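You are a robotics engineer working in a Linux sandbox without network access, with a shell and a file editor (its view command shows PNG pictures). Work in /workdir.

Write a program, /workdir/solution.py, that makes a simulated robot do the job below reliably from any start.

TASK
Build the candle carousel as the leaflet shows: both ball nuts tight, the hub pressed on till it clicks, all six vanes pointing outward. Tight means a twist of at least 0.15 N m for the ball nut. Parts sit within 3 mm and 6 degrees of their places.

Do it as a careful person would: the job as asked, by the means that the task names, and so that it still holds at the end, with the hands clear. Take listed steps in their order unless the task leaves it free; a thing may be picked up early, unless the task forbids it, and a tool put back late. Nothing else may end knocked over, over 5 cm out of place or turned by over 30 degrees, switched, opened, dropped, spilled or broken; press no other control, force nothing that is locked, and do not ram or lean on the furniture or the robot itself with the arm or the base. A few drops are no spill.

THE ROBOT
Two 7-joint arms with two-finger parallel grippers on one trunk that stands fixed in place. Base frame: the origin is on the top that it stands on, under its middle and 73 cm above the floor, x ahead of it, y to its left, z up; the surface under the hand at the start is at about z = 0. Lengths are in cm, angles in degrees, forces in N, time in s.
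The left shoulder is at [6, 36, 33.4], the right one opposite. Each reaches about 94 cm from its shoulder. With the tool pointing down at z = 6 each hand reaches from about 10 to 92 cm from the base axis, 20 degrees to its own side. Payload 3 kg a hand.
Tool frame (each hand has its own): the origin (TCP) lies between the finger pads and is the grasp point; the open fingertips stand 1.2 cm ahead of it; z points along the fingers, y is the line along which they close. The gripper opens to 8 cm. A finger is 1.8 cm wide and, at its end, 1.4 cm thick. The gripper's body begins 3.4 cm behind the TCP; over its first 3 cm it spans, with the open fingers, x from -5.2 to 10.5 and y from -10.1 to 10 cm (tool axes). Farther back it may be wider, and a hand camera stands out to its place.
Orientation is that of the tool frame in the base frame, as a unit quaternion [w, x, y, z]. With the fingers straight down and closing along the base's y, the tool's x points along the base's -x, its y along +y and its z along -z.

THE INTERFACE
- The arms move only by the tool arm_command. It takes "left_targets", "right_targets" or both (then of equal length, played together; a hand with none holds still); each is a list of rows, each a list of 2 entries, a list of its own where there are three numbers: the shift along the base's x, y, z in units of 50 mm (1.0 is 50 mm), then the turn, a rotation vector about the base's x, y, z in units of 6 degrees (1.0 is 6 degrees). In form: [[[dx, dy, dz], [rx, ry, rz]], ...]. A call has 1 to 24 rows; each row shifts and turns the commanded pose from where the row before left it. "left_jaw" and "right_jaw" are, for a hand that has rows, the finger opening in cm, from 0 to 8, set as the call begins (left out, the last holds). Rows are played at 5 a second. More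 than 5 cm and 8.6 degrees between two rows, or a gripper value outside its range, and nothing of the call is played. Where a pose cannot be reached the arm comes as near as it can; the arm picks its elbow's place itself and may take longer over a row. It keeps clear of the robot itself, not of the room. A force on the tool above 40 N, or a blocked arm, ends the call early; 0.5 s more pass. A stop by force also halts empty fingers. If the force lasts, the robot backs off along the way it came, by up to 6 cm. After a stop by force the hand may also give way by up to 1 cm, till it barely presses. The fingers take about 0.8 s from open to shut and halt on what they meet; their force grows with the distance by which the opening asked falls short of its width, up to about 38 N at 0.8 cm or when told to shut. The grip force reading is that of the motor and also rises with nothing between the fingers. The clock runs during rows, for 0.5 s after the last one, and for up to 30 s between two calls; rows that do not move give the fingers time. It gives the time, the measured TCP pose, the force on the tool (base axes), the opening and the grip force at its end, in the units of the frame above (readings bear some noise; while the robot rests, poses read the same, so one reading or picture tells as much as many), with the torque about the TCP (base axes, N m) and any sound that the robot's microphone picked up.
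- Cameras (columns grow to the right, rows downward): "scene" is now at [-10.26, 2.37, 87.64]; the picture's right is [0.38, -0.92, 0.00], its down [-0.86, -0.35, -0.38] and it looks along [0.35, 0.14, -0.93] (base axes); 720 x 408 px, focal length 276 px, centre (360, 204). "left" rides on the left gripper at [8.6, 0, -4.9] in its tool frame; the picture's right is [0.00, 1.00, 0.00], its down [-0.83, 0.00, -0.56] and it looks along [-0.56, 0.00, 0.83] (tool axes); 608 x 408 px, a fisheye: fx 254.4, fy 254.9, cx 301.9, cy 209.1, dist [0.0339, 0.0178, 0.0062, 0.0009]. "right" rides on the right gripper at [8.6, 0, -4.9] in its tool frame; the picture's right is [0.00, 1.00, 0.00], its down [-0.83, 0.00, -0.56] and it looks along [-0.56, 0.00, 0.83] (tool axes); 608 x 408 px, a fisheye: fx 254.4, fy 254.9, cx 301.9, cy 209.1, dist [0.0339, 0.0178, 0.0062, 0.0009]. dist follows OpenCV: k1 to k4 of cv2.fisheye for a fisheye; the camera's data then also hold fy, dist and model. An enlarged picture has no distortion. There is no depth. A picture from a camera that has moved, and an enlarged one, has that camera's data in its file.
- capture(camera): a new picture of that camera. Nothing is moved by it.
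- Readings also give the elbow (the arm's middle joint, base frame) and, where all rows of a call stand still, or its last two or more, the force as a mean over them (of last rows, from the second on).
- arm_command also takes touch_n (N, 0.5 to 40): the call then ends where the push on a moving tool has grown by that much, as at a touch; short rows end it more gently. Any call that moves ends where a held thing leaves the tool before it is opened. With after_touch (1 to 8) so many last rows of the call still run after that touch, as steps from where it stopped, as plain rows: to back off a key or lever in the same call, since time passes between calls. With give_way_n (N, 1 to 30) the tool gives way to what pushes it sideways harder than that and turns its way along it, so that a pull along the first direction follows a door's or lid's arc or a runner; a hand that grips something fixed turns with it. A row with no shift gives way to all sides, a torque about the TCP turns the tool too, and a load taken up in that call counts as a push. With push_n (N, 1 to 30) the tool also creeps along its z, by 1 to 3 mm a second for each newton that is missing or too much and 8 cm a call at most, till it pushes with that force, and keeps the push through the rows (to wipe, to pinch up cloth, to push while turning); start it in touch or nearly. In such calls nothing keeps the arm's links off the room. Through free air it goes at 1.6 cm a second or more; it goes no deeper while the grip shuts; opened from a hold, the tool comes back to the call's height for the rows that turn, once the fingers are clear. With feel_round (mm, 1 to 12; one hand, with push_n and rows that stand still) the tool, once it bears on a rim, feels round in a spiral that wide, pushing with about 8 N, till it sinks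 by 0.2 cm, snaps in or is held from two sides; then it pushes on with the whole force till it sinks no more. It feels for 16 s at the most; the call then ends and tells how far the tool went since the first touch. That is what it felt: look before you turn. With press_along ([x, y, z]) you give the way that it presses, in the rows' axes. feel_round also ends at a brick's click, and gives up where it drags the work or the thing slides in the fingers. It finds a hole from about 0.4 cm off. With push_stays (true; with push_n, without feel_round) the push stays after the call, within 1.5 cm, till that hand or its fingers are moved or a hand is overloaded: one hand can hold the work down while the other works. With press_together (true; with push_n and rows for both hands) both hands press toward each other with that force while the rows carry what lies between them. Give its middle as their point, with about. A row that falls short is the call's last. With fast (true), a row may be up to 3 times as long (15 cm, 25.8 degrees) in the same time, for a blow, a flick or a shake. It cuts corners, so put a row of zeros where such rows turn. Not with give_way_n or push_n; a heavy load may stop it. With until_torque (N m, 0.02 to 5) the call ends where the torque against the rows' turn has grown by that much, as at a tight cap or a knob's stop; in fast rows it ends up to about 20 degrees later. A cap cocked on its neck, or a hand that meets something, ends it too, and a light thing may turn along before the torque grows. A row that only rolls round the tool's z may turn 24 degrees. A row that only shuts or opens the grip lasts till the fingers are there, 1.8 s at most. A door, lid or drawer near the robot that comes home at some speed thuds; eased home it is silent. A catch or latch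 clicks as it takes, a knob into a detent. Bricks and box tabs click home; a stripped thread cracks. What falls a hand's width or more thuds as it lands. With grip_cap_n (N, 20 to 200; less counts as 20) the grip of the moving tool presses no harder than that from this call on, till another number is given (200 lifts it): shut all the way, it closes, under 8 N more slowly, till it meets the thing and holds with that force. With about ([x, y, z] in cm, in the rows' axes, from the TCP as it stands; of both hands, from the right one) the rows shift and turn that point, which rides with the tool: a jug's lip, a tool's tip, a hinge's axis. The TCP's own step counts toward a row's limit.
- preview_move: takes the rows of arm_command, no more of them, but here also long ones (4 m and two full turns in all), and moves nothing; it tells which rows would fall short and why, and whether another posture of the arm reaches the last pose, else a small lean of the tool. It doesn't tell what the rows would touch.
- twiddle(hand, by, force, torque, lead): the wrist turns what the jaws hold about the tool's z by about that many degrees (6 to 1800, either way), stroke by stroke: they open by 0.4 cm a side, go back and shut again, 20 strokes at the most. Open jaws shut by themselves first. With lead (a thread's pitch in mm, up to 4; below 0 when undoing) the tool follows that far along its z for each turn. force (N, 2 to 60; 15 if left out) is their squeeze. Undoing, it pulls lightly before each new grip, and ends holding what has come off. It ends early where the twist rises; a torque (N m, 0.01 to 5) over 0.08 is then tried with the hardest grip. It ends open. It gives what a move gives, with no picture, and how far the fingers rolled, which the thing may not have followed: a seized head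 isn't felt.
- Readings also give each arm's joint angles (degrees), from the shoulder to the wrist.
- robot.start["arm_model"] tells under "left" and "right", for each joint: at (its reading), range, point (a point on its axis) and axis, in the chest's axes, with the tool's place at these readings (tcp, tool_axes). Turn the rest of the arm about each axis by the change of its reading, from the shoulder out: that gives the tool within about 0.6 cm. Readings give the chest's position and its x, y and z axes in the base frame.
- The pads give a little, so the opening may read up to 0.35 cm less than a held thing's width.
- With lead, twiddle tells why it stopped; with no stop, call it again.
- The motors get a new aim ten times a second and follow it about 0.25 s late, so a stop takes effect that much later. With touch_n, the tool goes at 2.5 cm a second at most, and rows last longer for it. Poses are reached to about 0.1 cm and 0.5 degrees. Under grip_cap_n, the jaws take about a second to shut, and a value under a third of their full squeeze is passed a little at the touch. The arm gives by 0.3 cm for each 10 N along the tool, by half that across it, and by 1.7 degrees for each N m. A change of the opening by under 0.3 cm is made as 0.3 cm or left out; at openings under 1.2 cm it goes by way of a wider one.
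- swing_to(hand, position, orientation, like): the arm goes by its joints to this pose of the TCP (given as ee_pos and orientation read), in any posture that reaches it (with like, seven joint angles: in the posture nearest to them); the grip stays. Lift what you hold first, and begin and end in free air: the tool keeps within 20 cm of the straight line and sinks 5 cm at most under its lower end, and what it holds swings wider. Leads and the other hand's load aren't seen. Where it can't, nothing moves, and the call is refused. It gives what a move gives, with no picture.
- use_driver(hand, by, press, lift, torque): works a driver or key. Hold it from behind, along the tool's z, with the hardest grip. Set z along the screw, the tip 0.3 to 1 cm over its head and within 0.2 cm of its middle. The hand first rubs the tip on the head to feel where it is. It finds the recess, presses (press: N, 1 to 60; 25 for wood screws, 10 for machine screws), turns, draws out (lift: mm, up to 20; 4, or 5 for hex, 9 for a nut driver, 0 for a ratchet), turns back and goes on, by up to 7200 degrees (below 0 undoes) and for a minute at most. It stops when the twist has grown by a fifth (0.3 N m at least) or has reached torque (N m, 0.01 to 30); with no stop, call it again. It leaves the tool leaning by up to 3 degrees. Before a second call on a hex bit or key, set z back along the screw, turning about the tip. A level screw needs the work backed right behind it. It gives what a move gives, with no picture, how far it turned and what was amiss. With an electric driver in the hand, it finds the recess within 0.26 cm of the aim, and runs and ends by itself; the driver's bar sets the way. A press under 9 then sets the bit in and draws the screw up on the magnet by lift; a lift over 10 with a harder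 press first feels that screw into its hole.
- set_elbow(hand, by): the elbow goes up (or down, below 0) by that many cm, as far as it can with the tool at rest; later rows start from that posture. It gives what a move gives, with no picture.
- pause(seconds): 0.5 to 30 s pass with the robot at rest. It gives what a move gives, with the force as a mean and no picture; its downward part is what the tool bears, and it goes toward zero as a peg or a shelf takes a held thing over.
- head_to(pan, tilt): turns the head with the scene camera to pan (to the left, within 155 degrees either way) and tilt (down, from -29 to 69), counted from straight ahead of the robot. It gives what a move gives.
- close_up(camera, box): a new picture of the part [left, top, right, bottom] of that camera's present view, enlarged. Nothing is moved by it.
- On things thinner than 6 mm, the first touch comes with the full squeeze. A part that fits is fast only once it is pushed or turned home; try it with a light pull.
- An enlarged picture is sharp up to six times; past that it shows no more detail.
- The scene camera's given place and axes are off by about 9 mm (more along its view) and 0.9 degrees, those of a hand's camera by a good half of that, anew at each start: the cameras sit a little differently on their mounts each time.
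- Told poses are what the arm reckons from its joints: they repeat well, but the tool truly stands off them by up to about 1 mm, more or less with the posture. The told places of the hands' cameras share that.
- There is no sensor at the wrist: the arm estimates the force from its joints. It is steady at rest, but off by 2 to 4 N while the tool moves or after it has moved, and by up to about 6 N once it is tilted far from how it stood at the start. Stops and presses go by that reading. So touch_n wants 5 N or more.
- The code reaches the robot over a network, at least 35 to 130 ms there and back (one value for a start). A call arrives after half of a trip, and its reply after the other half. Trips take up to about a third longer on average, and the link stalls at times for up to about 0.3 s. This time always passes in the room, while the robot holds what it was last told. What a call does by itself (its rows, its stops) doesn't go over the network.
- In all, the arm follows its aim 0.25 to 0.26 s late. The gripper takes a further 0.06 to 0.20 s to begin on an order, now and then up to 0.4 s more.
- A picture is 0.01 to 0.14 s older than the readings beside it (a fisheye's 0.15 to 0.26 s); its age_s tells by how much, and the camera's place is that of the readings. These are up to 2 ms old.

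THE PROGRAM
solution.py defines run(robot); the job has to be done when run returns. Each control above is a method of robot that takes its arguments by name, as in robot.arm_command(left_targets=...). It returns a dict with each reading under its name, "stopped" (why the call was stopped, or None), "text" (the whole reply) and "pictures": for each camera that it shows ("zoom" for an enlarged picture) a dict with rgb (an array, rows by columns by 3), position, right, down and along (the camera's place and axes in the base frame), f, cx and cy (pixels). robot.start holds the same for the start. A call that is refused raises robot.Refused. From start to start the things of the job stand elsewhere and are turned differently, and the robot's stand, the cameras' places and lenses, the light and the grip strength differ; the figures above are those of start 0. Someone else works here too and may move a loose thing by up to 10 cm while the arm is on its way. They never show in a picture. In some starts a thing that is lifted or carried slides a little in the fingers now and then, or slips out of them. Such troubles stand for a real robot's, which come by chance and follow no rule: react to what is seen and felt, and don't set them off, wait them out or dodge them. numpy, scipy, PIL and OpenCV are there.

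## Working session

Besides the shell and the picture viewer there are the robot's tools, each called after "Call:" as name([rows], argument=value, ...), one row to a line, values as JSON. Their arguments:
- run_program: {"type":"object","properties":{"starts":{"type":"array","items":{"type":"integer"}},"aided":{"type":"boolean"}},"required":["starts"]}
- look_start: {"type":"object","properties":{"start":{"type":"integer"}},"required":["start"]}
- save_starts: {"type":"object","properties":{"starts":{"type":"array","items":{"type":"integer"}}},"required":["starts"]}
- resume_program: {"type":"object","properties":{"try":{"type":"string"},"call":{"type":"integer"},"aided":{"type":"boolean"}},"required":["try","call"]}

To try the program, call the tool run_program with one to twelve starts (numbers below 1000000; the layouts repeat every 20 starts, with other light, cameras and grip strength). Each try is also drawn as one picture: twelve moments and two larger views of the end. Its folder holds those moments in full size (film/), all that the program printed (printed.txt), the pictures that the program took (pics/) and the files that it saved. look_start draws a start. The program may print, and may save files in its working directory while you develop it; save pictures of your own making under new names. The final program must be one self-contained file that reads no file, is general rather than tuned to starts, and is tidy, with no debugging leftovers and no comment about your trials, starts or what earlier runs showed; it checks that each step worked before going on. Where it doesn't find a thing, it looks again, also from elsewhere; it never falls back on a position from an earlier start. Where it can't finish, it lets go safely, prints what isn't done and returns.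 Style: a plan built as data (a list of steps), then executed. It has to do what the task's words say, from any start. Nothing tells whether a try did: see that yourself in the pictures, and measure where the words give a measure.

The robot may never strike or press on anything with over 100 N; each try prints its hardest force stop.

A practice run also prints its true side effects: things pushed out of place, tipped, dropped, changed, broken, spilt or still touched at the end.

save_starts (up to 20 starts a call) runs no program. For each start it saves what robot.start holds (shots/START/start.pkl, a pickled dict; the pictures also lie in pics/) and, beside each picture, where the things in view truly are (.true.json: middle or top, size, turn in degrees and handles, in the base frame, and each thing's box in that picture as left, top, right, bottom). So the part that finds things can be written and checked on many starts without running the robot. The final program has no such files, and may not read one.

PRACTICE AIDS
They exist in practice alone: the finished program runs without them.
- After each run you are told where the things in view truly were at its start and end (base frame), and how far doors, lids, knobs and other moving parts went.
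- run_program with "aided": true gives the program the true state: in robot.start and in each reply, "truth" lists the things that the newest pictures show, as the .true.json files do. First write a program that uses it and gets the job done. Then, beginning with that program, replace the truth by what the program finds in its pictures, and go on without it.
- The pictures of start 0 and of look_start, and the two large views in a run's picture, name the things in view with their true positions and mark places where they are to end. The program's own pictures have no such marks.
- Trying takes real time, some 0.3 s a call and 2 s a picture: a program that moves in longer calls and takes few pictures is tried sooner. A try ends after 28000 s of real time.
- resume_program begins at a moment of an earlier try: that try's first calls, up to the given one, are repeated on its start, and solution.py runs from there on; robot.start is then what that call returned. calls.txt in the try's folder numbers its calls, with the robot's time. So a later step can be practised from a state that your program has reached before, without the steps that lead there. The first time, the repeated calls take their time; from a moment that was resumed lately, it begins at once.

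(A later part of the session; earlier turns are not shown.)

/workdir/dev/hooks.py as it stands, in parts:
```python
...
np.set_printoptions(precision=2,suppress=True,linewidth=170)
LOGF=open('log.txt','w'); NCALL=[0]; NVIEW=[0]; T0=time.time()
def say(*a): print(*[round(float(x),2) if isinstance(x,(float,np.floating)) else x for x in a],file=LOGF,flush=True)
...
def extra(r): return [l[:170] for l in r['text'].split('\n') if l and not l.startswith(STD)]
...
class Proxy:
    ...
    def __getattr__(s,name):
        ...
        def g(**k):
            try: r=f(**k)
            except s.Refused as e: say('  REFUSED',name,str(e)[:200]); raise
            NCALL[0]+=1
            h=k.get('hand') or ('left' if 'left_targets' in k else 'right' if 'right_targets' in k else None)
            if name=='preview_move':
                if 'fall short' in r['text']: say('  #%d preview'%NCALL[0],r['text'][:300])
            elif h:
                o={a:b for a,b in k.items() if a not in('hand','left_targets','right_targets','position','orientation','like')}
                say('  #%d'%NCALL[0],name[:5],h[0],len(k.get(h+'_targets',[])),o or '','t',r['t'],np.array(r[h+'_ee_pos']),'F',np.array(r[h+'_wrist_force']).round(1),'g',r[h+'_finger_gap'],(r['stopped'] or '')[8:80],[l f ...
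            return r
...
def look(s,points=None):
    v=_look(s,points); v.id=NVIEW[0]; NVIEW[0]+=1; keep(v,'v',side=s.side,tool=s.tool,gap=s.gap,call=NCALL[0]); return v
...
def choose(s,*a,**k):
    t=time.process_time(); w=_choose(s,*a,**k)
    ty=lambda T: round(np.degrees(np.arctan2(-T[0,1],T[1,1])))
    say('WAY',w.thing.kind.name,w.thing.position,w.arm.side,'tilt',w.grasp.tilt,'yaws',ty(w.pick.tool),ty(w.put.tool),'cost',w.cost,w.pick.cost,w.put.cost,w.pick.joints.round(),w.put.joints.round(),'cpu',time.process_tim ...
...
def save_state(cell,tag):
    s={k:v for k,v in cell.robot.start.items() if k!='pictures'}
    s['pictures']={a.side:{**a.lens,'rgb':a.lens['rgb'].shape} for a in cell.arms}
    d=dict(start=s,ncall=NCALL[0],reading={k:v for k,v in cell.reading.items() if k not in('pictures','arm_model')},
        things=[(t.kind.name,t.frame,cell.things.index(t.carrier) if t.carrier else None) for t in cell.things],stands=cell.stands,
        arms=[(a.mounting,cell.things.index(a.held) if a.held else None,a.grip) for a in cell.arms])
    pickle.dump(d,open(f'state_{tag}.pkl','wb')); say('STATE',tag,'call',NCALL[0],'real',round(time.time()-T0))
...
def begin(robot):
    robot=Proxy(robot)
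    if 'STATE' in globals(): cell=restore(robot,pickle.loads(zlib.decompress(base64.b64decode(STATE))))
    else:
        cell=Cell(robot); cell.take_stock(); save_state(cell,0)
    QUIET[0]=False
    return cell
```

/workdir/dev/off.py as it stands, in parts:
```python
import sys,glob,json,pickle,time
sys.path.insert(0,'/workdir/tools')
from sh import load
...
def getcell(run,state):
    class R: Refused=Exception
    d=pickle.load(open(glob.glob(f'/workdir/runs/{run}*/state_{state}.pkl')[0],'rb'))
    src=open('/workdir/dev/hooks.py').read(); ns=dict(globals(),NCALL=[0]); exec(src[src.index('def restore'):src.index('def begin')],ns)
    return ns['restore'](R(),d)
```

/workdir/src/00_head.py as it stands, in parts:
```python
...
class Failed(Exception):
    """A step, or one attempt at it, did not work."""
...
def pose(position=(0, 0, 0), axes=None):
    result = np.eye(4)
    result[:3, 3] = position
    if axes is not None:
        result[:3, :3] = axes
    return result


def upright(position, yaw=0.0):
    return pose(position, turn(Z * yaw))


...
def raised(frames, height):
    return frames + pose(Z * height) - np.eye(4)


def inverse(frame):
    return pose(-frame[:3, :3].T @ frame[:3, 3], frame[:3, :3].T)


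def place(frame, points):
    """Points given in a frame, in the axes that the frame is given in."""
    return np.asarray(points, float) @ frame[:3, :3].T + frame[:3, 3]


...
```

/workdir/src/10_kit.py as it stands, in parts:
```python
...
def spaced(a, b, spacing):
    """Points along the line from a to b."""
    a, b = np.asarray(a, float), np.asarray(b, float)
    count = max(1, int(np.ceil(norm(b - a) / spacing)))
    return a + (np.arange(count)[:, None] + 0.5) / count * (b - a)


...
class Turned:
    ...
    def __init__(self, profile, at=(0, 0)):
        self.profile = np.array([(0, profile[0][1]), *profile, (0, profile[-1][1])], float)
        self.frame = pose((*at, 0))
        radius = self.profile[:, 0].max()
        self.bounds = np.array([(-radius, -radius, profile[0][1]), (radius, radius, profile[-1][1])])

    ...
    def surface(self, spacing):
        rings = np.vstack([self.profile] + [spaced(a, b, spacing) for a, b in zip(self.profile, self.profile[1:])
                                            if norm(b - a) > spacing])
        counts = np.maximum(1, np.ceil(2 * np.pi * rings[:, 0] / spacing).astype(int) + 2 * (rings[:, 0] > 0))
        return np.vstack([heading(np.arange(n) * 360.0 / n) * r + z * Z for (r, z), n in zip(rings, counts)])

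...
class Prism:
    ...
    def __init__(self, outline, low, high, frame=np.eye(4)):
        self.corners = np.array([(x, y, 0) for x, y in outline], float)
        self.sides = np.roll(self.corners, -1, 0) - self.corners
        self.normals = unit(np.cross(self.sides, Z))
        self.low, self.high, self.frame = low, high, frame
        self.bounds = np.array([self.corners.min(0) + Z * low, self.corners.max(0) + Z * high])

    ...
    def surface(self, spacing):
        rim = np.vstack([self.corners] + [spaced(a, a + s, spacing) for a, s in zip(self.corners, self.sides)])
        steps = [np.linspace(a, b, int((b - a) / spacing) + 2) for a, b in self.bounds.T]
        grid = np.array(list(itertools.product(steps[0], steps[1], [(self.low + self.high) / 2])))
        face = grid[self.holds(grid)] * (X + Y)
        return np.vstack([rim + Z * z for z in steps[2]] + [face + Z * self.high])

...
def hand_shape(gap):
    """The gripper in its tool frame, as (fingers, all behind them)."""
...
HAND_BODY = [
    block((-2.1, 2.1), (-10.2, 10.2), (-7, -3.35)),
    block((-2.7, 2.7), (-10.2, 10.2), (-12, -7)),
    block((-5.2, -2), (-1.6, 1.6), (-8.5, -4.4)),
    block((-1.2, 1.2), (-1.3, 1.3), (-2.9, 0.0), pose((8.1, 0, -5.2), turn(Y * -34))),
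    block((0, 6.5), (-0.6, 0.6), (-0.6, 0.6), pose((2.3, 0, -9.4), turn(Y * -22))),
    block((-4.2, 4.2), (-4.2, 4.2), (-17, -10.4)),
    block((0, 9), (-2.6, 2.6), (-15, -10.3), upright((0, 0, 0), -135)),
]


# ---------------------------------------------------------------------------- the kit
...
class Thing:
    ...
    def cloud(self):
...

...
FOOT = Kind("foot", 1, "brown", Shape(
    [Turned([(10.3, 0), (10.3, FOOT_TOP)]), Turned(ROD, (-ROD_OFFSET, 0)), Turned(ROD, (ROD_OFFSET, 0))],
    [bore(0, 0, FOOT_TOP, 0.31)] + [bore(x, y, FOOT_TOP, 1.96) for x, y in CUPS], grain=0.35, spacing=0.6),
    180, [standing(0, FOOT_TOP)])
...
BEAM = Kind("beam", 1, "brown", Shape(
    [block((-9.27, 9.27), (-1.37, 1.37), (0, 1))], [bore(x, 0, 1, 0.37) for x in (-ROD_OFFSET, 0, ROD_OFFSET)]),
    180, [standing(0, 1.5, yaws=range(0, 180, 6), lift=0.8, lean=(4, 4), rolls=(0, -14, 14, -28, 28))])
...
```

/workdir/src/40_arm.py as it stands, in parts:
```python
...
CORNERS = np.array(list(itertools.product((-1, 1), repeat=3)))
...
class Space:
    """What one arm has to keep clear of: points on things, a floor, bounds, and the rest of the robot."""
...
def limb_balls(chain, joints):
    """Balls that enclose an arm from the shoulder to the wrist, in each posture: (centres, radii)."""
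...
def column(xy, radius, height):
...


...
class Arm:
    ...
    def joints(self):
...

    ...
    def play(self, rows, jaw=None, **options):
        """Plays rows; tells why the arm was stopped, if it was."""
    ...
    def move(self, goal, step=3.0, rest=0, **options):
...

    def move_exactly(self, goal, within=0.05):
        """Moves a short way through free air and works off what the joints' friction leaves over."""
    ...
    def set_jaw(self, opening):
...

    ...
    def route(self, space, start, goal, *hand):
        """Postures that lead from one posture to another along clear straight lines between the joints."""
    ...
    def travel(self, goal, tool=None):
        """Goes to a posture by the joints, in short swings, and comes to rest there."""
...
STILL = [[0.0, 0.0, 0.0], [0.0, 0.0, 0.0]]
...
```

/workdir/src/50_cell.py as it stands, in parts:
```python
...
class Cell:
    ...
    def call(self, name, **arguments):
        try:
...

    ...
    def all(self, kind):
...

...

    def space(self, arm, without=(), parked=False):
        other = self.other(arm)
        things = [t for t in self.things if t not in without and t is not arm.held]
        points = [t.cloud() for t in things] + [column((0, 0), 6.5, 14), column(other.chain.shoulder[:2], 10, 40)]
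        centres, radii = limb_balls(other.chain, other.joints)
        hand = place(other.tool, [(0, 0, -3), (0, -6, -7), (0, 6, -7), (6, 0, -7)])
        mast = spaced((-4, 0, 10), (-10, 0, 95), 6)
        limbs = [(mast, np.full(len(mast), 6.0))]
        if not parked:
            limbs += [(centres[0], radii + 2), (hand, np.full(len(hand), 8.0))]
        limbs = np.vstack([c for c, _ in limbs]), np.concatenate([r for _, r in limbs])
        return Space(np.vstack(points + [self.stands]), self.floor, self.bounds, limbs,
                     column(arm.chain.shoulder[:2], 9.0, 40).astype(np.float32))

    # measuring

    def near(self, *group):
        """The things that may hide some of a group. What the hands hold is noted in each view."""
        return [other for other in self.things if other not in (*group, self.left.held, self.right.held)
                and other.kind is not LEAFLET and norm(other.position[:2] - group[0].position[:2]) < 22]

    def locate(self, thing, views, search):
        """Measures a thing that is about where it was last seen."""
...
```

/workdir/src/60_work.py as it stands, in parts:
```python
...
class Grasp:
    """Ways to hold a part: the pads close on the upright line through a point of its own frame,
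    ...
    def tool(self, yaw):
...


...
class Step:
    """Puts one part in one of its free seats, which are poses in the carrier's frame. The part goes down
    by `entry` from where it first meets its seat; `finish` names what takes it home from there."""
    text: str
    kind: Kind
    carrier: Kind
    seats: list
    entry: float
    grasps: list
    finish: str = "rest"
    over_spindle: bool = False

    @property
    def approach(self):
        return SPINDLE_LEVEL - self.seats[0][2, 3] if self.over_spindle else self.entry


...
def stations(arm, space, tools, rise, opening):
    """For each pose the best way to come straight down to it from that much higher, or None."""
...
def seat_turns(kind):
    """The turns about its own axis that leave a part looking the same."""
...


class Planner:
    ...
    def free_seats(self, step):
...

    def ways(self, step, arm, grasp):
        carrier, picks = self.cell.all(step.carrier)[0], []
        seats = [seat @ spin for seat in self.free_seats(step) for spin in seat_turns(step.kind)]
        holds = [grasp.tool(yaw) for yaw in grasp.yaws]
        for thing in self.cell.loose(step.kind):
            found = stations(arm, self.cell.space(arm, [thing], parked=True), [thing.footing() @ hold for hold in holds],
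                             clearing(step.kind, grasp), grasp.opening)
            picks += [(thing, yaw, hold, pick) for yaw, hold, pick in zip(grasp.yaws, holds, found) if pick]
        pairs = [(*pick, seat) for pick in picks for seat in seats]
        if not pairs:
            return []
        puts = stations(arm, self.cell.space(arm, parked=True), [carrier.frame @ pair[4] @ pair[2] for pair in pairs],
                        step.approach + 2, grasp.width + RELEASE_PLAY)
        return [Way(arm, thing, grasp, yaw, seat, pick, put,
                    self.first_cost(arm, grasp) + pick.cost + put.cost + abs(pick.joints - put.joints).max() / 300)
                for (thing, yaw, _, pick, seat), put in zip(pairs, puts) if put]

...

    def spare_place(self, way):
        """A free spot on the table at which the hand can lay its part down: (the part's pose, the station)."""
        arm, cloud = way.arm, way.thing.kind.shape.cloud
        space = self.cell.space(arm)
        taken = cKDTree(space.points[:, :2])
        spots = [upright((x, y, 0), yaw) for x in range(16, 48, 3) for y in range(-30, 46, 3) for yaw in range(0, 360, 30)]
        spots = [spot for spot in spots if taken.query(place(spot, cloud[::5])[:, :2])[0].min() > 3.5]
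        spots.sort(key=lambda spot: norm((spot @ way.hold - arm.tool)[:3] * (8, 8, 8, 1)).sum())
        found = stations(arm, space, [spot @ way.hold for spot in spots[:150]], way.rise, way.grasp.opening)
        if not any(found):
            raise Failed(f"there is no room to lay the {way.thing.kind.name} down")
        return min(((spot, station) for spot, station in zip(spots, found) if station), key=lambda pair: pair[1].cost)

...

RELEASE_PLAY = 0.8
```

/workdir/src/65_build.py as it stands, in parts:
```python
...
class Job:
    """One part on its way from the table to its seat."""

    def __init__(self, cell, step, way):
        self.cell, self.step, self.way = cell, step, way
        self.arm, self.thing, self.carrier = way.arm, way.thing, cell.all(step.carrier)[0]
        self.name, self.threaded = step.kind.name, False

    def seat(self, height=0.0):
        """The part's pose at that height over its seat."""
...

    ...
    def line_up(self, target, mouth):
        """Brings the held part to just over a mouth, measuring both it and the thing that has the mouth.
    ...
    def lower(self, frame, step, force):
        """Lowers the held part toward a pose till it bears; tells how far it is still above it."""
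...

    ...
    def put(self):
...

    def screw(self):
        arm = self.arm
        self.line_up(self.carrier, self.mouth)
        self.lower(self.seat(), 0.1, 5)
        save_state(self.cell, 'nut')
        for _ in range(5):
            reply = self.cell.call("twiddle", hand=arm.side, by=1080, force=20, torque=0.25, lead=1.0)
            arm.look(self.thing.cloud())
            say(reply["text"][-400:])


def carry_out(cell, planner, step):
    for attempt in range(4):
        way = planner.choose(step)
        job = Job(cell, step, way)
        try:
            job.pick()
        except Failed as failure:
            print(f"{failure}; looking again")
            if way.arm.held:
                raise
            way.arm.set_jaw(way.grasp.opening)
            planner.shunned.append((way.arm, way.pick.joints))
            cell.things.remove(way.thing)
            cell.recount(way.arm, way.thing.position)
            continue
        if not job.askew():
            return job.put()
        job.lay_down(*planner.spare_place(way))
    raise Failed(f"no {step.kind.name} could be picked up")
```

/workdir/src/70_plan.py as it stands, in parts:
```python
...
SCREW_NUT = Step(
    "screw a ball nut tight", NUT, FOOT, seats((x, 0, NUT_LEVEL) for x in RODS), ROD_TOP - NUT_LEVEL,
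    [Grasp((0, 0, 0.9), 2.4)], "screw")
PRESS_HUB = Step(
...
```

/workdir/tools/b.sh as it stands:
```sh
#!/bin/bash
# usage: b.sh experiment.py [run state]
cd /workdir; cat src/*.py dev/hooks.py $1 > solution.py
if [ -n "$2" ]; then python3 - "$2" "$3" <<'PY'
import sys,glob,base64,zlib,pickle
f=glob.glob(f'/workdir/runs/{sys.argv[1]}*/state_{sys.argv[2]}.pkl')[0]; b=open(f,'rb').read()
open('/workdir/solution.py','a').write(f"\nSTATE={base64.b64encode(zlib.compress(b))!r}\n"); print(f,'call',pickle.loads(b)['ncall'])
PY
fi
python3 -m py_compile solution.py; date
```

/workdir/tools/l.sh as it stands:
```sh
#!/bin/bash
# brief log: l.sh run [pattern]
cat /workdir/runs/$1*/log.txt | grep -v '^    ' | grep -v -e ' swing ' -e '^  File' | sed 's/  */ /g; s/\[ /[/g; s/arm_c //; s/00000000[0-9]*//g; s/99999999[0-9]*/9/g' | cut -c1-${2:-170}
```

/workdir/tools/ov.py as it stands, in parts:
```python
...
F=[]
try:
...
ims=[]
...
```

View /tmp/a.png

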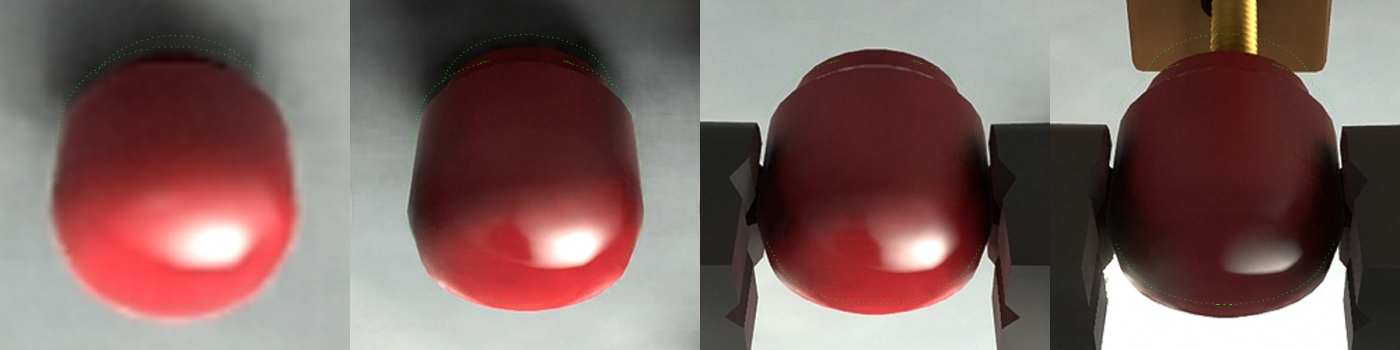

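```bash
cd /workdir && cat > tools/sub.py <<'EOF'
def sub(path, old, new):
    path='/workdir/'+path
    s=open(path).read()
    assert s.count(old)==1, (path, s.count(old), old)
    open(path,'w').write(s.replace(old,new))
def cut(path, first, after, new):
    """replace from `first` up to (not including) `after`"""
    path='/workdir/'+path
    s=open(path).read(); a=s.index(first); b=s.index(after,a) if after else len(s)
    open(path,'w').write(s[:a]+new+s[b:])
EOF
python3 - <<'EOF'
import sys; sys.path.insert(0,'/workdir/tools')
from sub import *
cut('src/50_cell.py','    def space(self','    # measuring','''    def space(self, arm, without=(), parked=False, extra=()):
        """What an arm has to keep clear of; the other arm may be taken as parked out of its way."""
        other = self.other(arm)
        points = [t.cloud() for t in self.things if t not in without and t is not arm.held]
        points += [self.stands, column((0, 0), 6.5, 14), column(other.chain.shoulder[:2], 10, 40), *extra]
        centres = spaced((-4, 0, 10), (-10, 0, 95), 6)
        radii = np.full(len(centres), 6.0)
        if not parked:
            points.append(place(other.tool, HAND_CLOUD))
            limbs = limb_balls(other.chain, other.joints)
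            centres, radii = np.vstack([centres, limbs[0][0]]), np.r_[radii, limbs[1] + 1.5]
        return Space(np.vstack(points), self.floor, self.bounds, (centres, radii),
                     column(arm.chain.shoulder[:2], 9.0, 40).astype(np.float32))

''')
sub('src/10_kit.py','''upright((0, 0, 0), -135)),
]
''','''upright((0, 0, 0), -135)),
]
HAND_CLOUD = np.vstack([place(solid.frame, solid.surface(1.5)) for solid in HAND_BODY + hand_shape(4.0)[0]])
''')
sub('src/60_work.py','''    finish: str = "rest"
    over_spindle: bool = False
''','''    finish: str = "rest"
    over_spindle: bool = False
    braces: list = ()
''')
sub('src/60_work.py','''by `entry` from where it first meets its seat; `finish` names what takes it home from there."""''',
'''by `entry` from where it first meets its seat; `finish` names what takes it home from there.
    With `braces`, the other hand holds the carousel meanwhile, by one of these grasps on the beam."""''')
sub('src/60_work.py','''        seats = [seat @ spin for seat in self.free_seats(step) for spin in seat_turns(step.kind)]
''','''        seats = [seat @ spin for seat in self.free_seats(step) for spin in seat_turns(step.kind)
                 if not step.braces or (carrier.frame[:3, :3] @ seat[:3, 3])[1] * arm.outward > 0]
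''')
sub('src/60_work.py','''    def spare_place(self, way):''','''    def brace(self, step, way):
        """Where the other hand can hold the beam, clear of the room that the working hand turns in."""
        helper, beam = self.cell.other(way.arm), self.cell.all(BEAM)[0]
        swept = place(pose(way.put.tool[:3, 3] + Z * 3.3), column((0, 0), 11, 14))
        found = stations(helper, self.cell.space(helper, [beam], extra=[swept]),
                         [beam.frame @ grasp.tool(grasp.yaws[0]) for grasp in step.braces], BRACE_RISE, BRACE_OPENING)
        if not any(found):
            raise Failed("the other hand can't get hold of the beam")
        return min(((station.cost + grasp.cost, station) for station, grasp in zip(found, step.braces) if station),
                   key=lambda pair: pair[0])[1]

    def spare_place(self, way):''')
sub('src/60_work.py','RELEASE_PLAY = 0.8','RELEASE_PLAY, BRACE_OPENING, BRACE_RISE = 0.8, 4.4, 4.5')
sub('src/70_plan.py','''    [Grasp((0, 0, 0.9), 2.4)], "screw")''','''    [Grasp((0, 0, 0.9), 2.4)], "screw",
    braces=[Grasp((side * 8.2, 0, -0.3), 2.8, tilt, (90 + 90 * side,), abs(tilt - 35) / 30)
            for side in (1, -1) for tilt in (25, 35, 45, 55)])''')
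sub('src/65_build.py','''    def __init__(self, cell, step, way):
        self.cell, self.step, self.way = cell, step, way
''','''    def __init__(self, planner, step, way):
        self.planner, self.cell, self.step, self.way = planner, planner.cell, step, way
''')
sub('src/65_build.py','way.thing, cell.all(step.carrier)[0]','way.thing, self.cell.all(step.carrier)[0]')
sub('src/65_build.py','job = Job(cell, step, way)','job = Job(planner, step, way)')
cut('src/65_build.py','    def screw(self):','\n\ndef carry_out','''    def brace(self):
        """The other hand takes hold of the beam's far end."""
        helper, foot = self.cell.other(self.arm), self.cell.all(FOOT)[0]
        station = self.planner.brace(self.step, self.way)
        hold = inverse(foot.frame) @ station.tool
        helper.set_jaw(BRACE_OPENING)
        helper.travel(station.joints, station.above)
        self.cell.locate(foot, [helper.look()], 1.0)
        helper.move(raised(foot.frame @ hold, BRACE_RISE))
        if helper.move(raised(foot.frame @ hold, 0.2), 0.5, rest=2, touch_n=8):
            raise Failed("the other hand met something on its way to the beam")
        self.cell.locate(foot, [helper.look()], 0.3)
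        helper.move_exactly(foot.frame @ hold, 0.09)
        helper.set_jaw(0)
        if abs(helper.gap - 2.7) > 0.35:
            raise Failed("the other hand missed the beam")

    def screw(self):
        arm = self.arm
        self.brace()
        self.line_up(self.carrier, self.mouth)
        self.lower(self.seat(), 0.1, 5)
        save_state(self.cell, 'nut')
        helper = self.cell.other(arm)
        for by, torque in ((1800, 0.3), (720, 0.3), (360, 0.3), (200, 0.3)):
            helper.look(self.thing.cloud())
            reply = self.cell.call("twiddle", hand=arm.side, by=by, force=20, torque=torque, lead=1.0)
        helper.look(self.thing.cloud())
        save_state(self.cell, 'nut2')
        raise Failed('enough')
''')
sub('dev/hooks.py',"            if name=='preview_move':","""            if name=='close_up' and r.get('truth'):
                L=r['truth']; L=L['things'] if isinstance(L,dict) else L
                say('  truth',len(L),[(x['name'][-6:],x['centre'],x['size'],x['yaw'],x['tilt']) for x in L if any(w in x['name'] for w in WATCH)])
            if name=='preview_move':""")
sub('dev/hooks.py',"LOGF=open(","WATCH=('nut','hub')\nLOGF=open(")
EOF
cat > /tmp/p.py <<'EOF'
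exec(open('/workdir/dev/off.py').read())
cell=getcell('021','10'); p=Planner(cell); w=p.choose(SCREW_NUT)
print(w.arm.side,w.put.tool[:3,3],w.put.joints,w.cost)
cell.reading[w.arm.side+'_joint angles']=w.put.joints; cell.reading[w.arm.side+'_ee_pos']=w.put.above[:3,3]
x,y,z,ww=Rotation.from_matrix(w.put.above[:3,:3]).as_quat(); cell.reading[w.arm.side+'_orientation']=[ww,x,y,z]
s=p.brace(SCREW_NUT,w); print(s.tool[:3],s.joints,s.cost)
h=cell.other(w.arm); print(h.route(cell.space(h),h.joints,s.joints))
EOF
python3 /tmp/p.py; tools/r.sh 10 11 021 10
```

```text
left [32.36 13.1  15.47] [ 40.88 -19.57   0.08 164.28   0.07  35.26 -55.  ] 0.23990269391078217
[[-0.1  -0.99  0.06 30.64]
 [-0.81  0.11  0.58 -2.91]
 [-0.58  0.01 -0.82 13.56]] [-56.03  28.26 110.36 165.61  48.96  -9.35 -84.48] 0.7531239539544661
[array([ -4.84, -19.92,  -0.34,  75.96,   0.09, 123.76,  -5.09]), array([-56.03,  28.26, 110.36, 165.61,  48.96,  -9.35, -84.48])]
/workdir/runs/021_start3/state_10.pkl call 372
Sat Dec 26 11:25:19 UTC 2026
```

Call:
resume_program(try="021_start3", call=372, aided=true)

```text
start 3: the program ran to its end; ended at 788 s after 48 calls; force stops 0; side effects: carousel beam is still touched; picture: runs/025_start3/film.png
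truly, at the start (base frame, cm): carousel foot middle [31.6, 5.5, 7.4], turned -97.0 degrees; tall tealight middle [21.9, -10.1, 1.0], turned -84.0 degrees; tall tealight middle [15.1, -13.7, 1.0], turned -111.0 degrees; tall tealight middle [17.4, -22.4, 1.0], turned -119.0 degrees; tall tealight middle [22.1, -30.4, 1.0], turned -79.0 degrees; turntable with spindle middle [42.5, -13.0, 9.3], turned -90.0 degrees; turned tree middle [39.0, -22.7, 3.5], turned -90.0 degrees; turned pillar middle [33.6, -10.8, 5.3], turned -100.0 degrees; turned tree middle [39.0, -28.3, 3.5], turned -90.0 degrees; turned pillar middle [28.9, -15.9, 5.3], turned -77.0 degrees; cross beam middle [42.0, 30.3, 0.5], turned -82.0 degrees; wooden vane middle [24.5, 39.9, 1.9], turned -90.0 degrees; wooden vane middle [29.7, 39.9, 1.9], turned -90.0 degrees; wooden vane middle [34.9, 39.9, 1.9], turned -90.0 degrees; wooden vane middle [24.5, 25.9, 1.9], turned -90.0 degrees; wooden vane middle [29.7, 25.9, 1.9], turned -90.0 degrees
truly, at the end (base frame, cm): carousel foot middle [31.7, 5.4, 7.4], turned -96.0 degrees; tall tealight middle [38.4, 9.1, 2.2], turned -75.0 degrees; tall tealight middle [37.5, 0.4, 2.2], turned 32.0 degrees; tall tealight middle [25.1, 1.7, 2.2], turned -140.0 degrees; tall tealight middle [22.1, -30.4, 1.0], turned -79.0 degrees; turntable with spindle middle [31.7, 5.4, 9.5], turned -100.0 degrees; turned tree middle [28.8, 5.9, 5.7], turned 125.0 degrees; turned pillar middle [30.8, -2.4, 7.3], turned -106.0 degrees; turned tree middle [34.5, 5.0, 5.7], turned -40.0 degrees; turned pillar middle [32.5, 13.3, 7.2], turned -97.0 degrees; cross beam middle [31.7, 5.4, 13.0], turned 84.0 degrees; wooden vane middle [24.5, 39.9, 1.9], turned -90.0 degrees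; wooden vane middle [29.7, 39.9, 1.9], turned -90.0 degrees; wooden vane middle [34.9, 39.9, 1.9], turned -90.0 degrees; wooden vane middle [24.5, 25.9, 1.9], turned -90.0 degrees; wooden vane middle [29.7, 25.9, 1.9], turned -90.0 degrees
FAILED enough
```

```bash
cd /workdir; tools/l.sh 025 260
```

```text
WAY ball nut [29.04 -22.89 -0.06] left tilt 0.0 yaws -90 -96 cost 0.24 0.0 0.05 [69. 38. 0. 108. 0. 34. -21.] [41. -20. 0. 164. 0. 35. -55.] cpu 1.24
 #373 l 2 {'left_jaw': 3.8} t 560.4 [31.04 1.18 17.34] F [1.1 -0.2 -0.5] g 3.91 
 fit ball nut [0] m 0.79 [28.96 -22.78 0.05] d [-0.08 0.11 0.11] [-0. 0. -0.] lean 0.02
 #379 l 1 t 566.1 [28.92 -22.77 5.66] F [0.1 -0.2 -0.4] g 3.91 
 #380 l 9 {'touch_n': 8} t 568.6 [28.94 -22.73 2.33] F [0.6 -0.4 1. ] g 3.91 
 truth 16 []
 fit ball nut [1, 0] m 0.74 [28.95 -22.73 0.01] d [-0.01 0.04 -0.04] [0. 0. -0.] lean 0.01
 #382 l 3 t 570.0 [28.95 -22.75 2.15] F [0.3 0. 0.9] g 3.91 
 #383 l 2 {'left_jaw': 0.0} t 571.4 [28.95 -22.74 2.14] F [0.3 0.1 0.9] g 2.48 
 #384 l 5 t 573.0 [29. -22.77 5.61] F [-0.1 0.1 -1.5] g 2.48 
 truth 16 []
 fit ball nut [2] m 0.43 [29. -22.93 3.43] d [0. -0.18 -0.05] [0.1 0. 0. ] lean 0.31
 fit ball nut [2] m 0.59 [29. -23.02 3.35] d [-0. -0.26 -0.12] [1.1 -0. -0. ] lean 1.23
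 #390 r 2 {'right_jaw': 4.4} t 581.0 [38.98 -39. 53.97] F [-1.8 -0.5 -0.2] g 4.4 
 fit foot [3] m 0.82 [31.66 5.47 -0. ] d [0.1 0.14 0.13] [0.1 -0. -0. ] lean 0.1
 #397 r 1 t 591.6 [30.71 -2.83 18.09] F [0.3 -0.3 -0.2] g 4.4 
 #398 r 11 {'touch_n': 8} t 594.5 [30.7 -2.78 13.89] F [-1.5 -1.8 1.9] g 4.4 
 fit foot [4] m 0.83 [31.65 5.46 -0.02] d [-0.01 -0.01 -0.02] [0. 0. 0.1] lean 0.11
 #400 r 3 t 596.0 [30.7 -2.88 13.64] F [-1.4 -0.4 1.4] g 4.4 
 #401 r 3 t 597.2 [30.77 -2.79 13.63] F [-0.7 0.2 1.4] g 4.4 
 #402 r 3 t 598.4 [30.76 -2.79 13.62] F [-0.4 -0.4 1.9] g 4.4 
 #403 r 2 {'right_jaw': 0.0} t 599.8 [30.73 -2.83 13.73] F [-0.8 0.4 3.8] g 2.73 
 fit ball nut [5] m 0.74 [32.32 12.84 16.4 ] d [0. 0.01 -0. ] [0. 0. 0.] lean 0.87
 fit ball nut [5] m 0.74 [32.33 12.87 16.41] d [0. 0.04 0.01] [1.1 -0.1 0. ] lean 1.96
 fit foot [5] m 0.86 [31.57 5.4 -0.1 ] d [-0.08 -0.06 -0.08] [-0.1 0.1 -0.1] lean 0.06
 #405 l 1 t 601.2 [32.42 13.46 18.4 ] F [-0.4 -0.3 -0.2] g 2.48 
 #406 l 5 t 602.8 [32.42 13.37 17.34] F [0.2 -0.1 -0.3] g 2.48 
 truth 16 []
 fit ball nut [6] m 0.58 [32.39 13.07 15.09] d [0. -0.01 0. ] [0. 0.1 -0. ] lean 0.26
 fit ball nut [6] m 0.58 [32.39 13.08 15.09] d [0. 0. 0.] [0.3 0.3 -0. ] lean 0.38
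 fit foot [6, 5] m 0.83 [31.58 5.38 -0.09] d [0.01 -0.02 0. ] [0. 0.1 0.2] lean 0.12
 #408 l 3 t 604.7 [32.42 13.47 17.09] F [0.5 0.3 0. ] g 2.48 
 #409 l 3 t 605.9 [32.41 13.49 17.08] F [0.4 0.2 0.7] g 2.48 
 #410 l 3 t 607.1 [32.42 13.41 17.06] F [0.5 0.3 0.4] g 2.48 
 #411 l 15 {'touch_n': 5} t 610.1 [32.42 13.43 16.21] F [-0.6 -0.4 1.2] g 2.46 in row 12 (left hand): the force on the tool changed by as much as was a 
STATE nut call 411 real 223
 truth 16 []
 #413 twidd l 0 {'by': 1800, 'force': 20, 'torque': 0.3, 'lead': 1.0} t 675.7 [32.43 13.26 15.83] F [0.7 -0.7 -0.2] g 3.93 ['fingers rolled: 1080.0', 'strokes: 7']
 truth 16 []
 #415 twidd l 0 {'by': 720, 'force': 20, 'torque': 0.3, 'lead': 1.0} t 727.2 [32.36 13.28 15.58] F [-0.9 0.2 -0.2] g 3.79 ['fingers rolled: 720.0', 'strokes: 5']
 truth 16 []
 #417 twidd l 0 {'by': 360, 'force': 20, 'torque': 0.3, 'lead': 1.0} t 756.8 [32.27 13.26 15.41] F [0.2 0.3 0.2] g 3.79 ['fingers rolled: 360.0', 'strokes: 3']
 truth 16 []
 #419 twidd l 0 {'by': 200, 'force': 20, 'torque': 0.3, 'lead': 1.0} t 787.4 [32.49 13.03 15.46] F [0.3 0.6 0.1] g 3.78 ['fingers rolled: 200.0', 'strokes: 3']
 truth 16 []
STATE nut2 call 420 real 864
Traceback (most recent call last):
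<run_path>.Failed: enough
```

```bash
cd /workdir && python3 tools/ov.py 025 3 460 '[4,7,8,9,10,11]'
```

```text
(no output)
```

View /tmp/a.png

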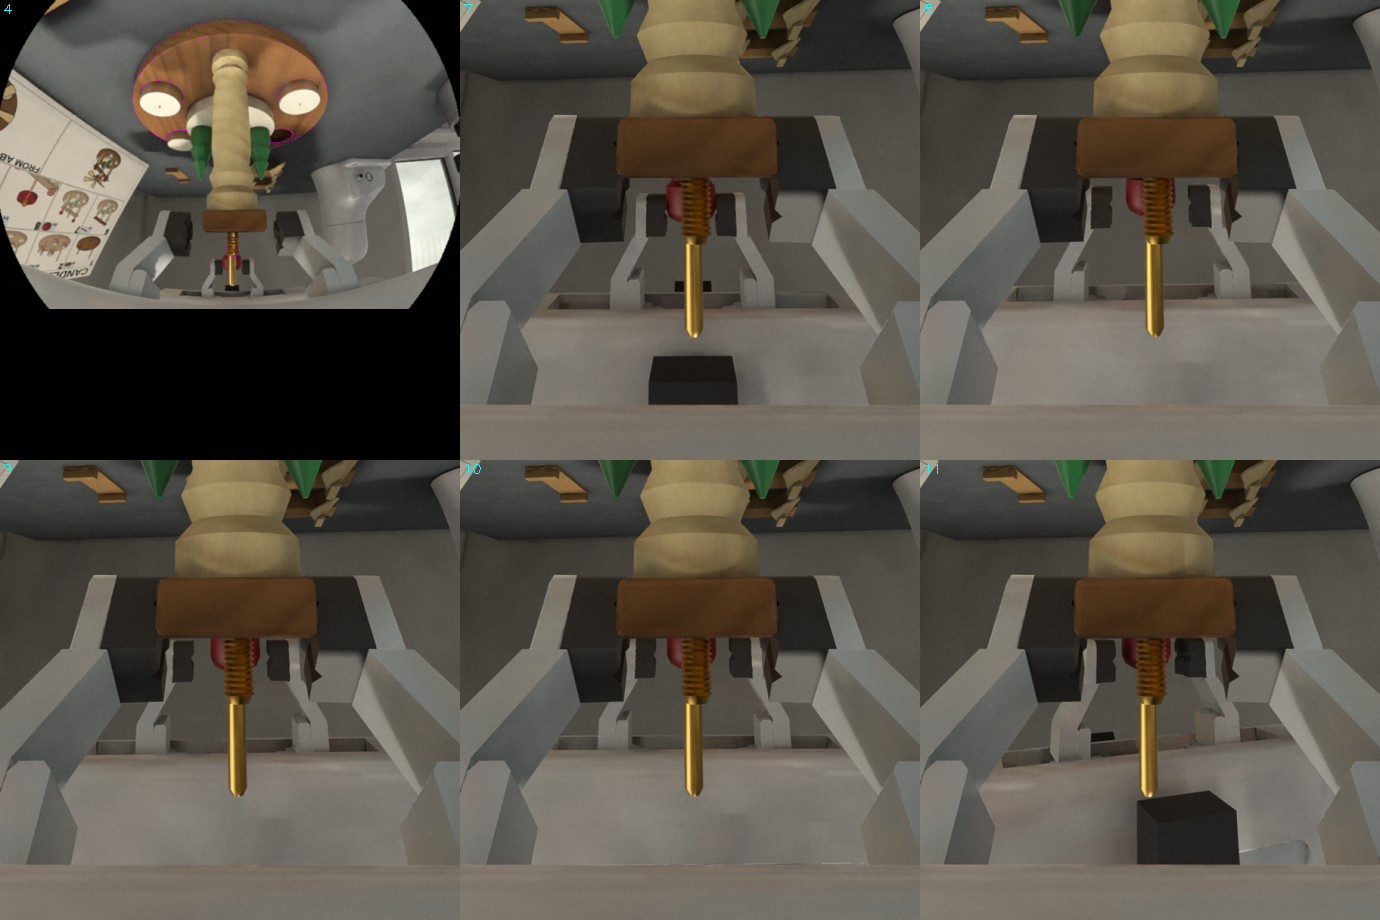

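```bash
cd /workdir && cat > /tmp/e.py <<'EOF'
def run(robot):
    cell=begin(robot); a=cell.left; h=cell.right; a.held=None
    axis=a.tool[:3,3].copy(); z0=axis[2]
    def roll(d,step=24,rest=2,**o):
        n=max(1,int(np.ceil(abs(d)/step)))
        return a.play([[[0,0,0],(a.tool[:3,2]*d/n/6).tolist()]]*n+[STILL]*rest,**o)
    def twist():
        r=cell.reading; F=np.array(r.get('right_mean force',r['right_wrist_force']))
        return np.cross((h.tool[:3,3]-a.tool[:3,3])/100,F)[2]+r['right_wrist_torque'][2]
    def rep(tag):
        r=cell.reading; say(tag,r['t'],a.joints[6],'Tn',r['left_wrist_torque'][2],'Th',twist(),a.force,h.force,a.tool[:3,3],a.gap,(r['stopped'] or '')[:70],[l for l in extra(r) if 'ound' in l or 'rack' in l])
    try:
        cell.call('pause',seconds=0.5); rep('0'); tot=0
        for k in range(10):
            d=a.joints[6]-a.chain.low[6]-20
            a.play([[[0,0,-0.1/5],[0,0,0]]])
            parts=1 if tot<1700 else 6
            for j in range(parts):
                roll(d/parts); tot+=d/parts; rep('S%d %d'%(k,tot))
            a.set_jaw(3.3); rep('open')
            roll(-(a.chain.high[6]-20-a.joints[6]))
            a.move(pose((*a.tool[:2,3],max(z0-tot/3600+0.05,15.6)),a.tool[:3,:3]),rest=1)
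            h.look(a.tool[:3,3]+CORNERS)
            a.set_jaw(0); rep('shut')
    except Exception: say(traceback.format_exc())
EOF
tools/b.sh /tmp/e.py 025 nut
```

```text
/workdir/runs/025_start3/state_nut.pkl call 411
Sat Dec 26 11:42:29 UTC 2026
```

Call:
resume_program(try="025_start3", call=411)

```text
start 3: the program ran to its end; ended at 740 s after 86 calls; force stops 0; side effects: carousel nut is still touched; carousel beam is still touched; picture: runs/026_start3/film.png
truly, at the start (base frame, cm): carousel foot middle [31.6, 5.5, 7.4], turned -97.0 degrees; tall tealight middle [21.9, -10.1, 1.0], turned -84.0 degrees; tall tealight middle [15.1, -13.7, 1.0], turned -111.0 degrees; tall tealight middle [17.4, -22.4, 1.0], turned -119.0 degrees; tall tealight middle [22.1, -30.4, 1.0], turned -79.0 degrees; turntable with spindle middle [42.5, -13.0, 9.3], turned -90.0 degrees; turned tree middle [39.0, -22.7, 3.5], turned -90.0 degrees; turned pillar middle [33.6, -10.8, 5.3], turned -100.0 degrees; turned tree middle [39.0, -28.3, 3.5], turned -90.0 degrees; turned pillar middle [28.9, -15.9, 5.3], turned -77.0 degrees; cross beam middle [42.0, 30.3, 0.5], turned -82.0 degrees; wooden vane middle [24.5, 39.9, 1.9], turned -90.0 degrees; wooden vane middle [29.7, 39.9, 1.9], turned -90.0 degrees; wooden vane middle [34.9, 39.9, 1.9], turned -90.0 degrees; wooden vane middle [24.5, 25.9, 1.9], turned -90.0 degrees; wooden vane middle [29.7, 25.9, 1.9], turned -90.0 degrees
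truly, at the end (base frame, cm): carousel foot middle [31.6, 5.5, 7.4], turned -96.0 degrees; tall tealight middle [38.2, 9.3, 2.2], turned -74.0 degrees; tall tealight middle [37.4, 0.6, 2.2], turned 33.0 degrees; tall tealight middle [25.0, 1.7, 2.2], turned -140.0 degrees; tall tealight middle [22.1, -30.4, 1.0], turned -79.0 degrees; turntable with spindle middle [31.6, 5.5, 9.5], turned -99.0 degrees; turned tree middle [28.7, 5.9, 5.7], turned 126.0 degrees; turned pillar middle [30.8, -2.3, 7.3], turned -106.0 degrees; turned tree middle [34.4, 5.1, 5.7], turned -38.0 degrees; cross beam middle [31.6, 5.4, 13.0], turned 84.0 degrees; wooden vane middle [24.5, 39.9, 1.9], turned -90.0 degrees; wooden vane middle [29.7, 39.9, 1.9], turned -90.0 degrees; wooden vane middle [34.9, 39.9, 1.9], turned -90.0 degrees; wooden vane middle [24.5, 25.9, 1.9], turned -90.0 degrees; wooden vane middle [29.7, 25.9, 1.9], turned -90.0 degrees; wooden vane middle [34.9, 25.9, 1.9], turned -90.0 degrees
```

```bash
cd /workdir; tools/l.sh 026 200 | grep -v '^ #'
```

```text
0 611.2 -56.5 Tn 0.04 Th -0.14 [-0.6 -0.5 1.4] [-1.1 0.3 2.7] [32.44 13.43 16.21] 2.46 []
S0 132 614.2 -180.6 Tn -0.04 Th -0.08 [0.6 -7.3 1.5] [-1.7 5. 2. ] [32.48 13.22 16.17] 2.46 []
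open 615.9 -180.8 Tn -0.03 Th -0.01 [0.9 -0.2 0.1] [-1. 2.3 2.8] [32.49 13.19 16.17] 3.28 []
shut 621.7 79.2 Tn -0.02 Th -0.03 [2.3 -0.8 -0.1] [-1.2 1.6 3.6] [32.51 13.4 16.21] 2.39 []
S1 400 625.9 -170.0 Tn 0.07 Th -0.29 [0. 0.5 4.4] [-1. 4.5 2. ] [32.44 13.38 16.18] 2.37 []
open 627.1 -170.0 Tn 0.1 Th -0.3 [0.3 0.4 1.3] [-1.4 3.4 2. ] [32.41 13.39 16.07] 3.28 []
shut 633.1 79.3 Tn -0.18 Th -0.2 [1.2 -1.1 0. ] [-1.9 2.4 2.5] [32.44 13.39 16.14] 2.38 []
S2 669 637.3 -168.2 Tn -0.09 Th -0.21 [0.3 -0.2 3.6] [-0.8 4.8 1.6] [32.4 13.38 16.1 ] 2.37 []
open 638.5 -168.4 Tn -0.01 Th -0.16 [0.1 -0.6 -0.1] [-1. 3.3 2.1] [32.48 13.41 16.01] 3.37 []
shut 644.3 78.3 Tn -0.07 Th -0.07 [1.8 0.1 1.6] [-0.6 2. 2.8] [32.5 13.41 16.13] 2.38 []
S3 936 648.6 -168.7 Tn -0.18 Th -0.13 [-0.6 0.1 3.5] [-0.2 3.7 1.4] [32.45 13.37 16.06] 2.37 []
open 649.8 -168.3 Tn -0.13 Th -0.11 [0. -0.4 0.4] [-0.3 3.2 0.9] [32.43 13.36 15.96] 3.36 []
shut 655.7 78.6 Tn 0.08 Th 0.07 [2. -1.3 0.9] [-1. 1.2 2.7] [32.49 13.41 16.08] 2.38 []
S4 1203 660.0 -169.1 Tn -0.14 Th 0.08 [-1.2 -0.9 3.5] [0.6 3.9 0.8] [32.39 13.39 15.98] 2.37 []
open 661.6 -169.2 Tn -0.12 Th 0.09 [0.6 -0.1 -0.2] [0.2 2.4 1.1] [32.37 13.38 15.98] 3.36 []
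shut 667.4 78.1 Tn 0.0 Th 0.16 [-0.5 -1.4 -0.2] [-0.2 1.6 0.8] [32.48 13.4 15.95] 2.38 []
S5 1471 671.7 -169.1 Tn 0.0 Th 0.16 [-0.2 -0.7 3.2] [0.8 2.9 0.5] [32.42 13.34 15.9 ] 2.37 []
open 672.9 -168.7 Tn -0.03 Th 0.17 [-0.1 -0.6 0.4] [0.3 1.6 1. ] [32.41 13.35 15.77] 3.28 []
shut 678.7 78.5 Tn 0.09 Th 0.14 [1.3 -0.8 0.8] [0.2 1.1 1.9] [32.5 13.41 15.82] 2.38 []
S6 1738 682.9 -169.7 Tn 0.14 Th 0.21 [0.3 -1.3 3.5] [0.9 3.6 0.4] [32.46 13.37 15.8 ] 2.37 []
open 684.1 -169.7 Tn 0.14 Th 0.22 [-0.2 1. 1.1] [0.9 3.1 0. ] [32.47 13.38 15.69] 3.28 []
shut 690.0 79.4 Tn 0.03 Th 0.23 [1.2 -2. -0.4] [-0.2 2.6 -0.1] [32.44 13.39 15.8 ] 2.38 []
S7 1783 692.2 38.0 Tn 0.13 Th 0.12 [-0.7 -3.6 1.5] [0.5 3.7 0.9] [32.5 13.33 15.77] 2.38 []
S7 1827 693.6 -3.7 Tn 0.3 Th 0.22 [-1.5 -3.6 3. ] [0.1 3.3 2.4] [32.47 13.26 15.78] 2.37 []
S7 1872 695.0 -45.6 Tn 0.01 Th 0.12 [-4.3 -3.9 5.7] [0.9 6.5 -0.2] [32.42 13.26 15.79] 2.37 []
S7 1917 696.4 -87.3 Tn 0.03 Th 0.12 [-2.6 -4.3 2.8] [0.3 5.8 0.5] [32.39 13.28 15.77] 2.37 []
S7 1962 697.8 -129.1 Tn -0.01 Th 0.09 [-3. -4.6 3.4] [1.5 6.2 0.1] [32.41 13.36 15.75] 2.37 []
S7 2006 699.2 -171.0 Tn 0.05 Th 0.12 [0.5 -0.3 3.4] [0.5 4.3 0.5] [32.44 13.37 15.73] 2.37 []
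open 700.5 -170.6 Tn 0.06 Th 0.14 [0.5 -1.1 -0.2] [0.5 3.8 0.6] [32.4 13.45 15.62] 3.28 []
shut 706.3 80.4 Tn -0.03 Th 0.15 [1.4 -3. -0.9] [0.1 3.7 0.2] [32.47 13.4 15.76] 2.37 []
S8 2051 708.5 38.9 Tn 0.04 Th 0.23 [0.9 -3.3 1.5] [-0.3 1.8 2.5] [32.51 13.35 15.75] 2.37 []
S8 2096 709.9 -3.2 Tn -0.06 Th 0.2 [-1.5 -4.1 2.4] [0.9 4.4 2.1] [32.48 13.26 15.72] 2.37 []
S8 2141 711.3 -45.0 Tn -0.08 Th 0.1 [-1. -6.8 2.3] [-0.1 5.1 2.7] [32.45 13.26 15.72] 2.37 []
S8 2186 712.8 -87.1 Tn 0.18 Th -0.05 [-1.2 -5.3 0.8] [0.8 7.5 1. ] [32.45 13.28 15.68] 2.37 []
S8 2231 714.2 -128.5 Tn 0.23 Th 0.04 [-0.7 -5.3 -0.1] [-0.2 3.4 3. ] [32.48 13.35 15.67] 2.38 []
S8 2276 715.6 -170.4 Tn 0.12 Th 0.11 [0.7 -2.3 0.1] [0.4 2. 1.3] [32.48 13.36 15.65] 2.41 []
open 716.8 -170.4 Tn -0.01 Th 0.2 [0.8 0.3 0.5] [0.4 -0.8 1.9] [32.44 13.45 15.66] 3.3 []
shut 722.6 79.6 Tn 0.06 Th -0.02 [0.8 -1. -0.5] [-1.7 3.2 0.7] [32.44 13.4 15.69] 2.42 []
S9 2321 724.8 37.6 Tn 0.15 Th 0.07 [3. -2.7 1.4] [-1.1 4.1 1.5] [32.49 13.36 15.65] 2.37 []
S9 2365 726.2 -4.2 Tn 0.04 Th -0.24 [0.8 -3.1 3.5] [-1.7 -2.1 5.7] [32.45 13.35 15.63] 2.44 []
S9 2410 727.6 -45.8 Tn 0.11 Th -0.16 [0.9 0.7 1.8] [-1.1 -4. 2.8] [32.44 13.43 15.54] 2.46 []
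S9 2455 729.1 -87.6 Tn -0.12 Th -0.35 [0.5 1. 2.8] [-2.1 0.6 0. ] [32.45 13.41 15.56] 2.48 []
S9 2500 730.5 -128.4 Tn 0.05 Th -0.43 [0.3 -2.7 2.5] [-2.9 0.2 1.2] [32.49 13.35 15.59] 2.49 []
S9 2544 731.9 -169.9 Tn 0.14 Th -0.41 [0.4 -3.9 0.7] [-2.3 1. 2.2] [32.47 13.34 15.57] 2.48 []
open 734.0 -169.9 Tn -0.06 Th -0.23 [0.5 -0.2 -1.2] [-0.9 -3.5 3.6] [32.47 13.31 15.56] 3.28 []
shut 739.9 78.8 Tn -0.07 Th 0.0 [0.4 -2.2 -0.6] [-1.8 2.2 -0.2] [32.48 13.42 15.55] 2.48 []
```

```bash
cd /workdir && tail -3 runs/026_start3/calls.txt && cat > /tmp/e.py <<'EOF'
def run(robot):
    cell=begin(robot); a=cell.left; h=cell.right; a.held=None
    def roll(d,step=24,rest=0,**o):
        n=max(1,int(np.ceil(abs(d)/step)))
        return a.play([[[0,0,0],(a.tool[:3,2]*d/n/6).tolist()]]*n+[STILL]*rest,**o)
    try:
        cell.call('pause',seconds=0.5)
        for k in range(6):
            T=[];G=[]
            for j in range(12):
                roll(22); T.append(cell.reading['left_wrist_torque'][2]); G.append(a.gap)
            say('mode',k%2,np.mean(T),np.array(T),np.array(G) if k%2==0 else '',a.tool[:3,3],cell.reading['left_grip_force'])
            a.set_jaw(3.3); roll(-(a.chain.high[6]-20-a.joints[6]),rest=1)
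            if k%2: a.set_jaw(0)
        for k in range(4):
            j=a.joints[6]; s=roll(60,4,until_torque=0.2); say('until',j-a.joints[6],s and s[:60],cell.reading['left_wrist_torque'][2]); a.set_jaw(3.3); a.set_jaw(0)
    except Exception: say(traceback.format_exc())
EOF
tools/b.sh /tmp/e.py 025 nut
```

```text
495 738.4 s arm_command
496 738.5 s close_up
497 739.9 s arm_command
/workdir/runs/025_start3/state_nut.pkl call 411
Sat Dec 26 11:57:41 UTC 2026
```

Call:
resume_program(try="026_start3", call=497)

```text
start 3: the program ran to its end; ended at 847 s after 100 calls; force stops 0; side effects: carousel nut is still touched; carousel beam is still touched; picture: runs/027_start3/film.png
truly, at the start (base frame, cm): carousel foot middle [31.6, 5.5, 7.4], turned -97.0 degrees; tall tealight middle [21.9, -10.1, 1.0], turned -84.0 degrees; tall tealight middle [15.1, -13.7, 1.0], turned -111.0 degrees; tall tealight middle [17.4, -22.4, 1.0], turned -119.0 degrees; tall tealight middle [22.1, -30.4, 1.0], turned -79.0 degrees; turntable with spindle middle [42.5, -13.0, 9.3], turned -90.0 degrees; turned tree middle [39.0, -22.7, 3.5], turned -90.0 degrees; turned pillar middle [33.6, -10.8, 5.3], turned -100.0 degrees; turned tree middle [39.0, -28.3, 3.5], turned -90.0 degrees; turned pillar middle [28.9, -15.9, 5.3], turned -77.0 degrees; cross beam middle [42.0, 30.3, 0.5], turned -82.0 degrees; wooden vane middle [24.5, 39.9, 1.9], turned -90.0 degrees; wooden vane middle [29.7, 39.9, 1.9], turned -90.0 degrees; wooden vane middle [34.9, 39.9, 1.9], turned -90.0 degrees; wooden vane middle [24.5, 25.9, 1.9], turned -90.0 degrees; wooden vane middle [29.7, 25.9, 1.9], turned -90.0 degrees
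truly, at the end (base frame, cm): carousel foot middle [31.6, 5.4, 7.4], turned -96.0 degrees; tall tealight middle [38.2, 9.2, 2.2], turned -75.0 degrees; tall tealight middle [37.4, 0.5, 2.2], turned 33.0 degrees; tall tealight middle [25.0, 1.7, 2.2], turned -140.0 degrees; tall tealight middle [22.1, -30.4, 1.0], turned -79.0 degrees; turntable with spindle middle [31.6, 5.4, 9.5], turned -99.0 degrees; turned tree middle [28.7, 5.9, 5.7], turned 126.0 degrees; turned pillar middle [30.7, -2.4, 7.3], turned -106.0 degrees; turned tree middle [34.4, 5.0, 5.7], turned -39.0 degrees; turned pillar middle [32.4, 13.3, 7.2], turned -96.0 degrees; cross beam middle [31.6, 5.4, 13.0], turned 84.0 degrees; wooden vane middle [24.5, 39.9, 1.9], turned -90.0 degrees; wooden vane middle [29.7, 39.9, 1.9], turned -90.0 degrees; wooden vane middle [34.9, 39.9, 1.9], turned -90.0 degrees; wooden vane middle [24.5, 25.9, 1.9], turned -90.0 degrees; wooden vane middle [29.7, 25.9, 1.9], turned -90.0 degrees
```

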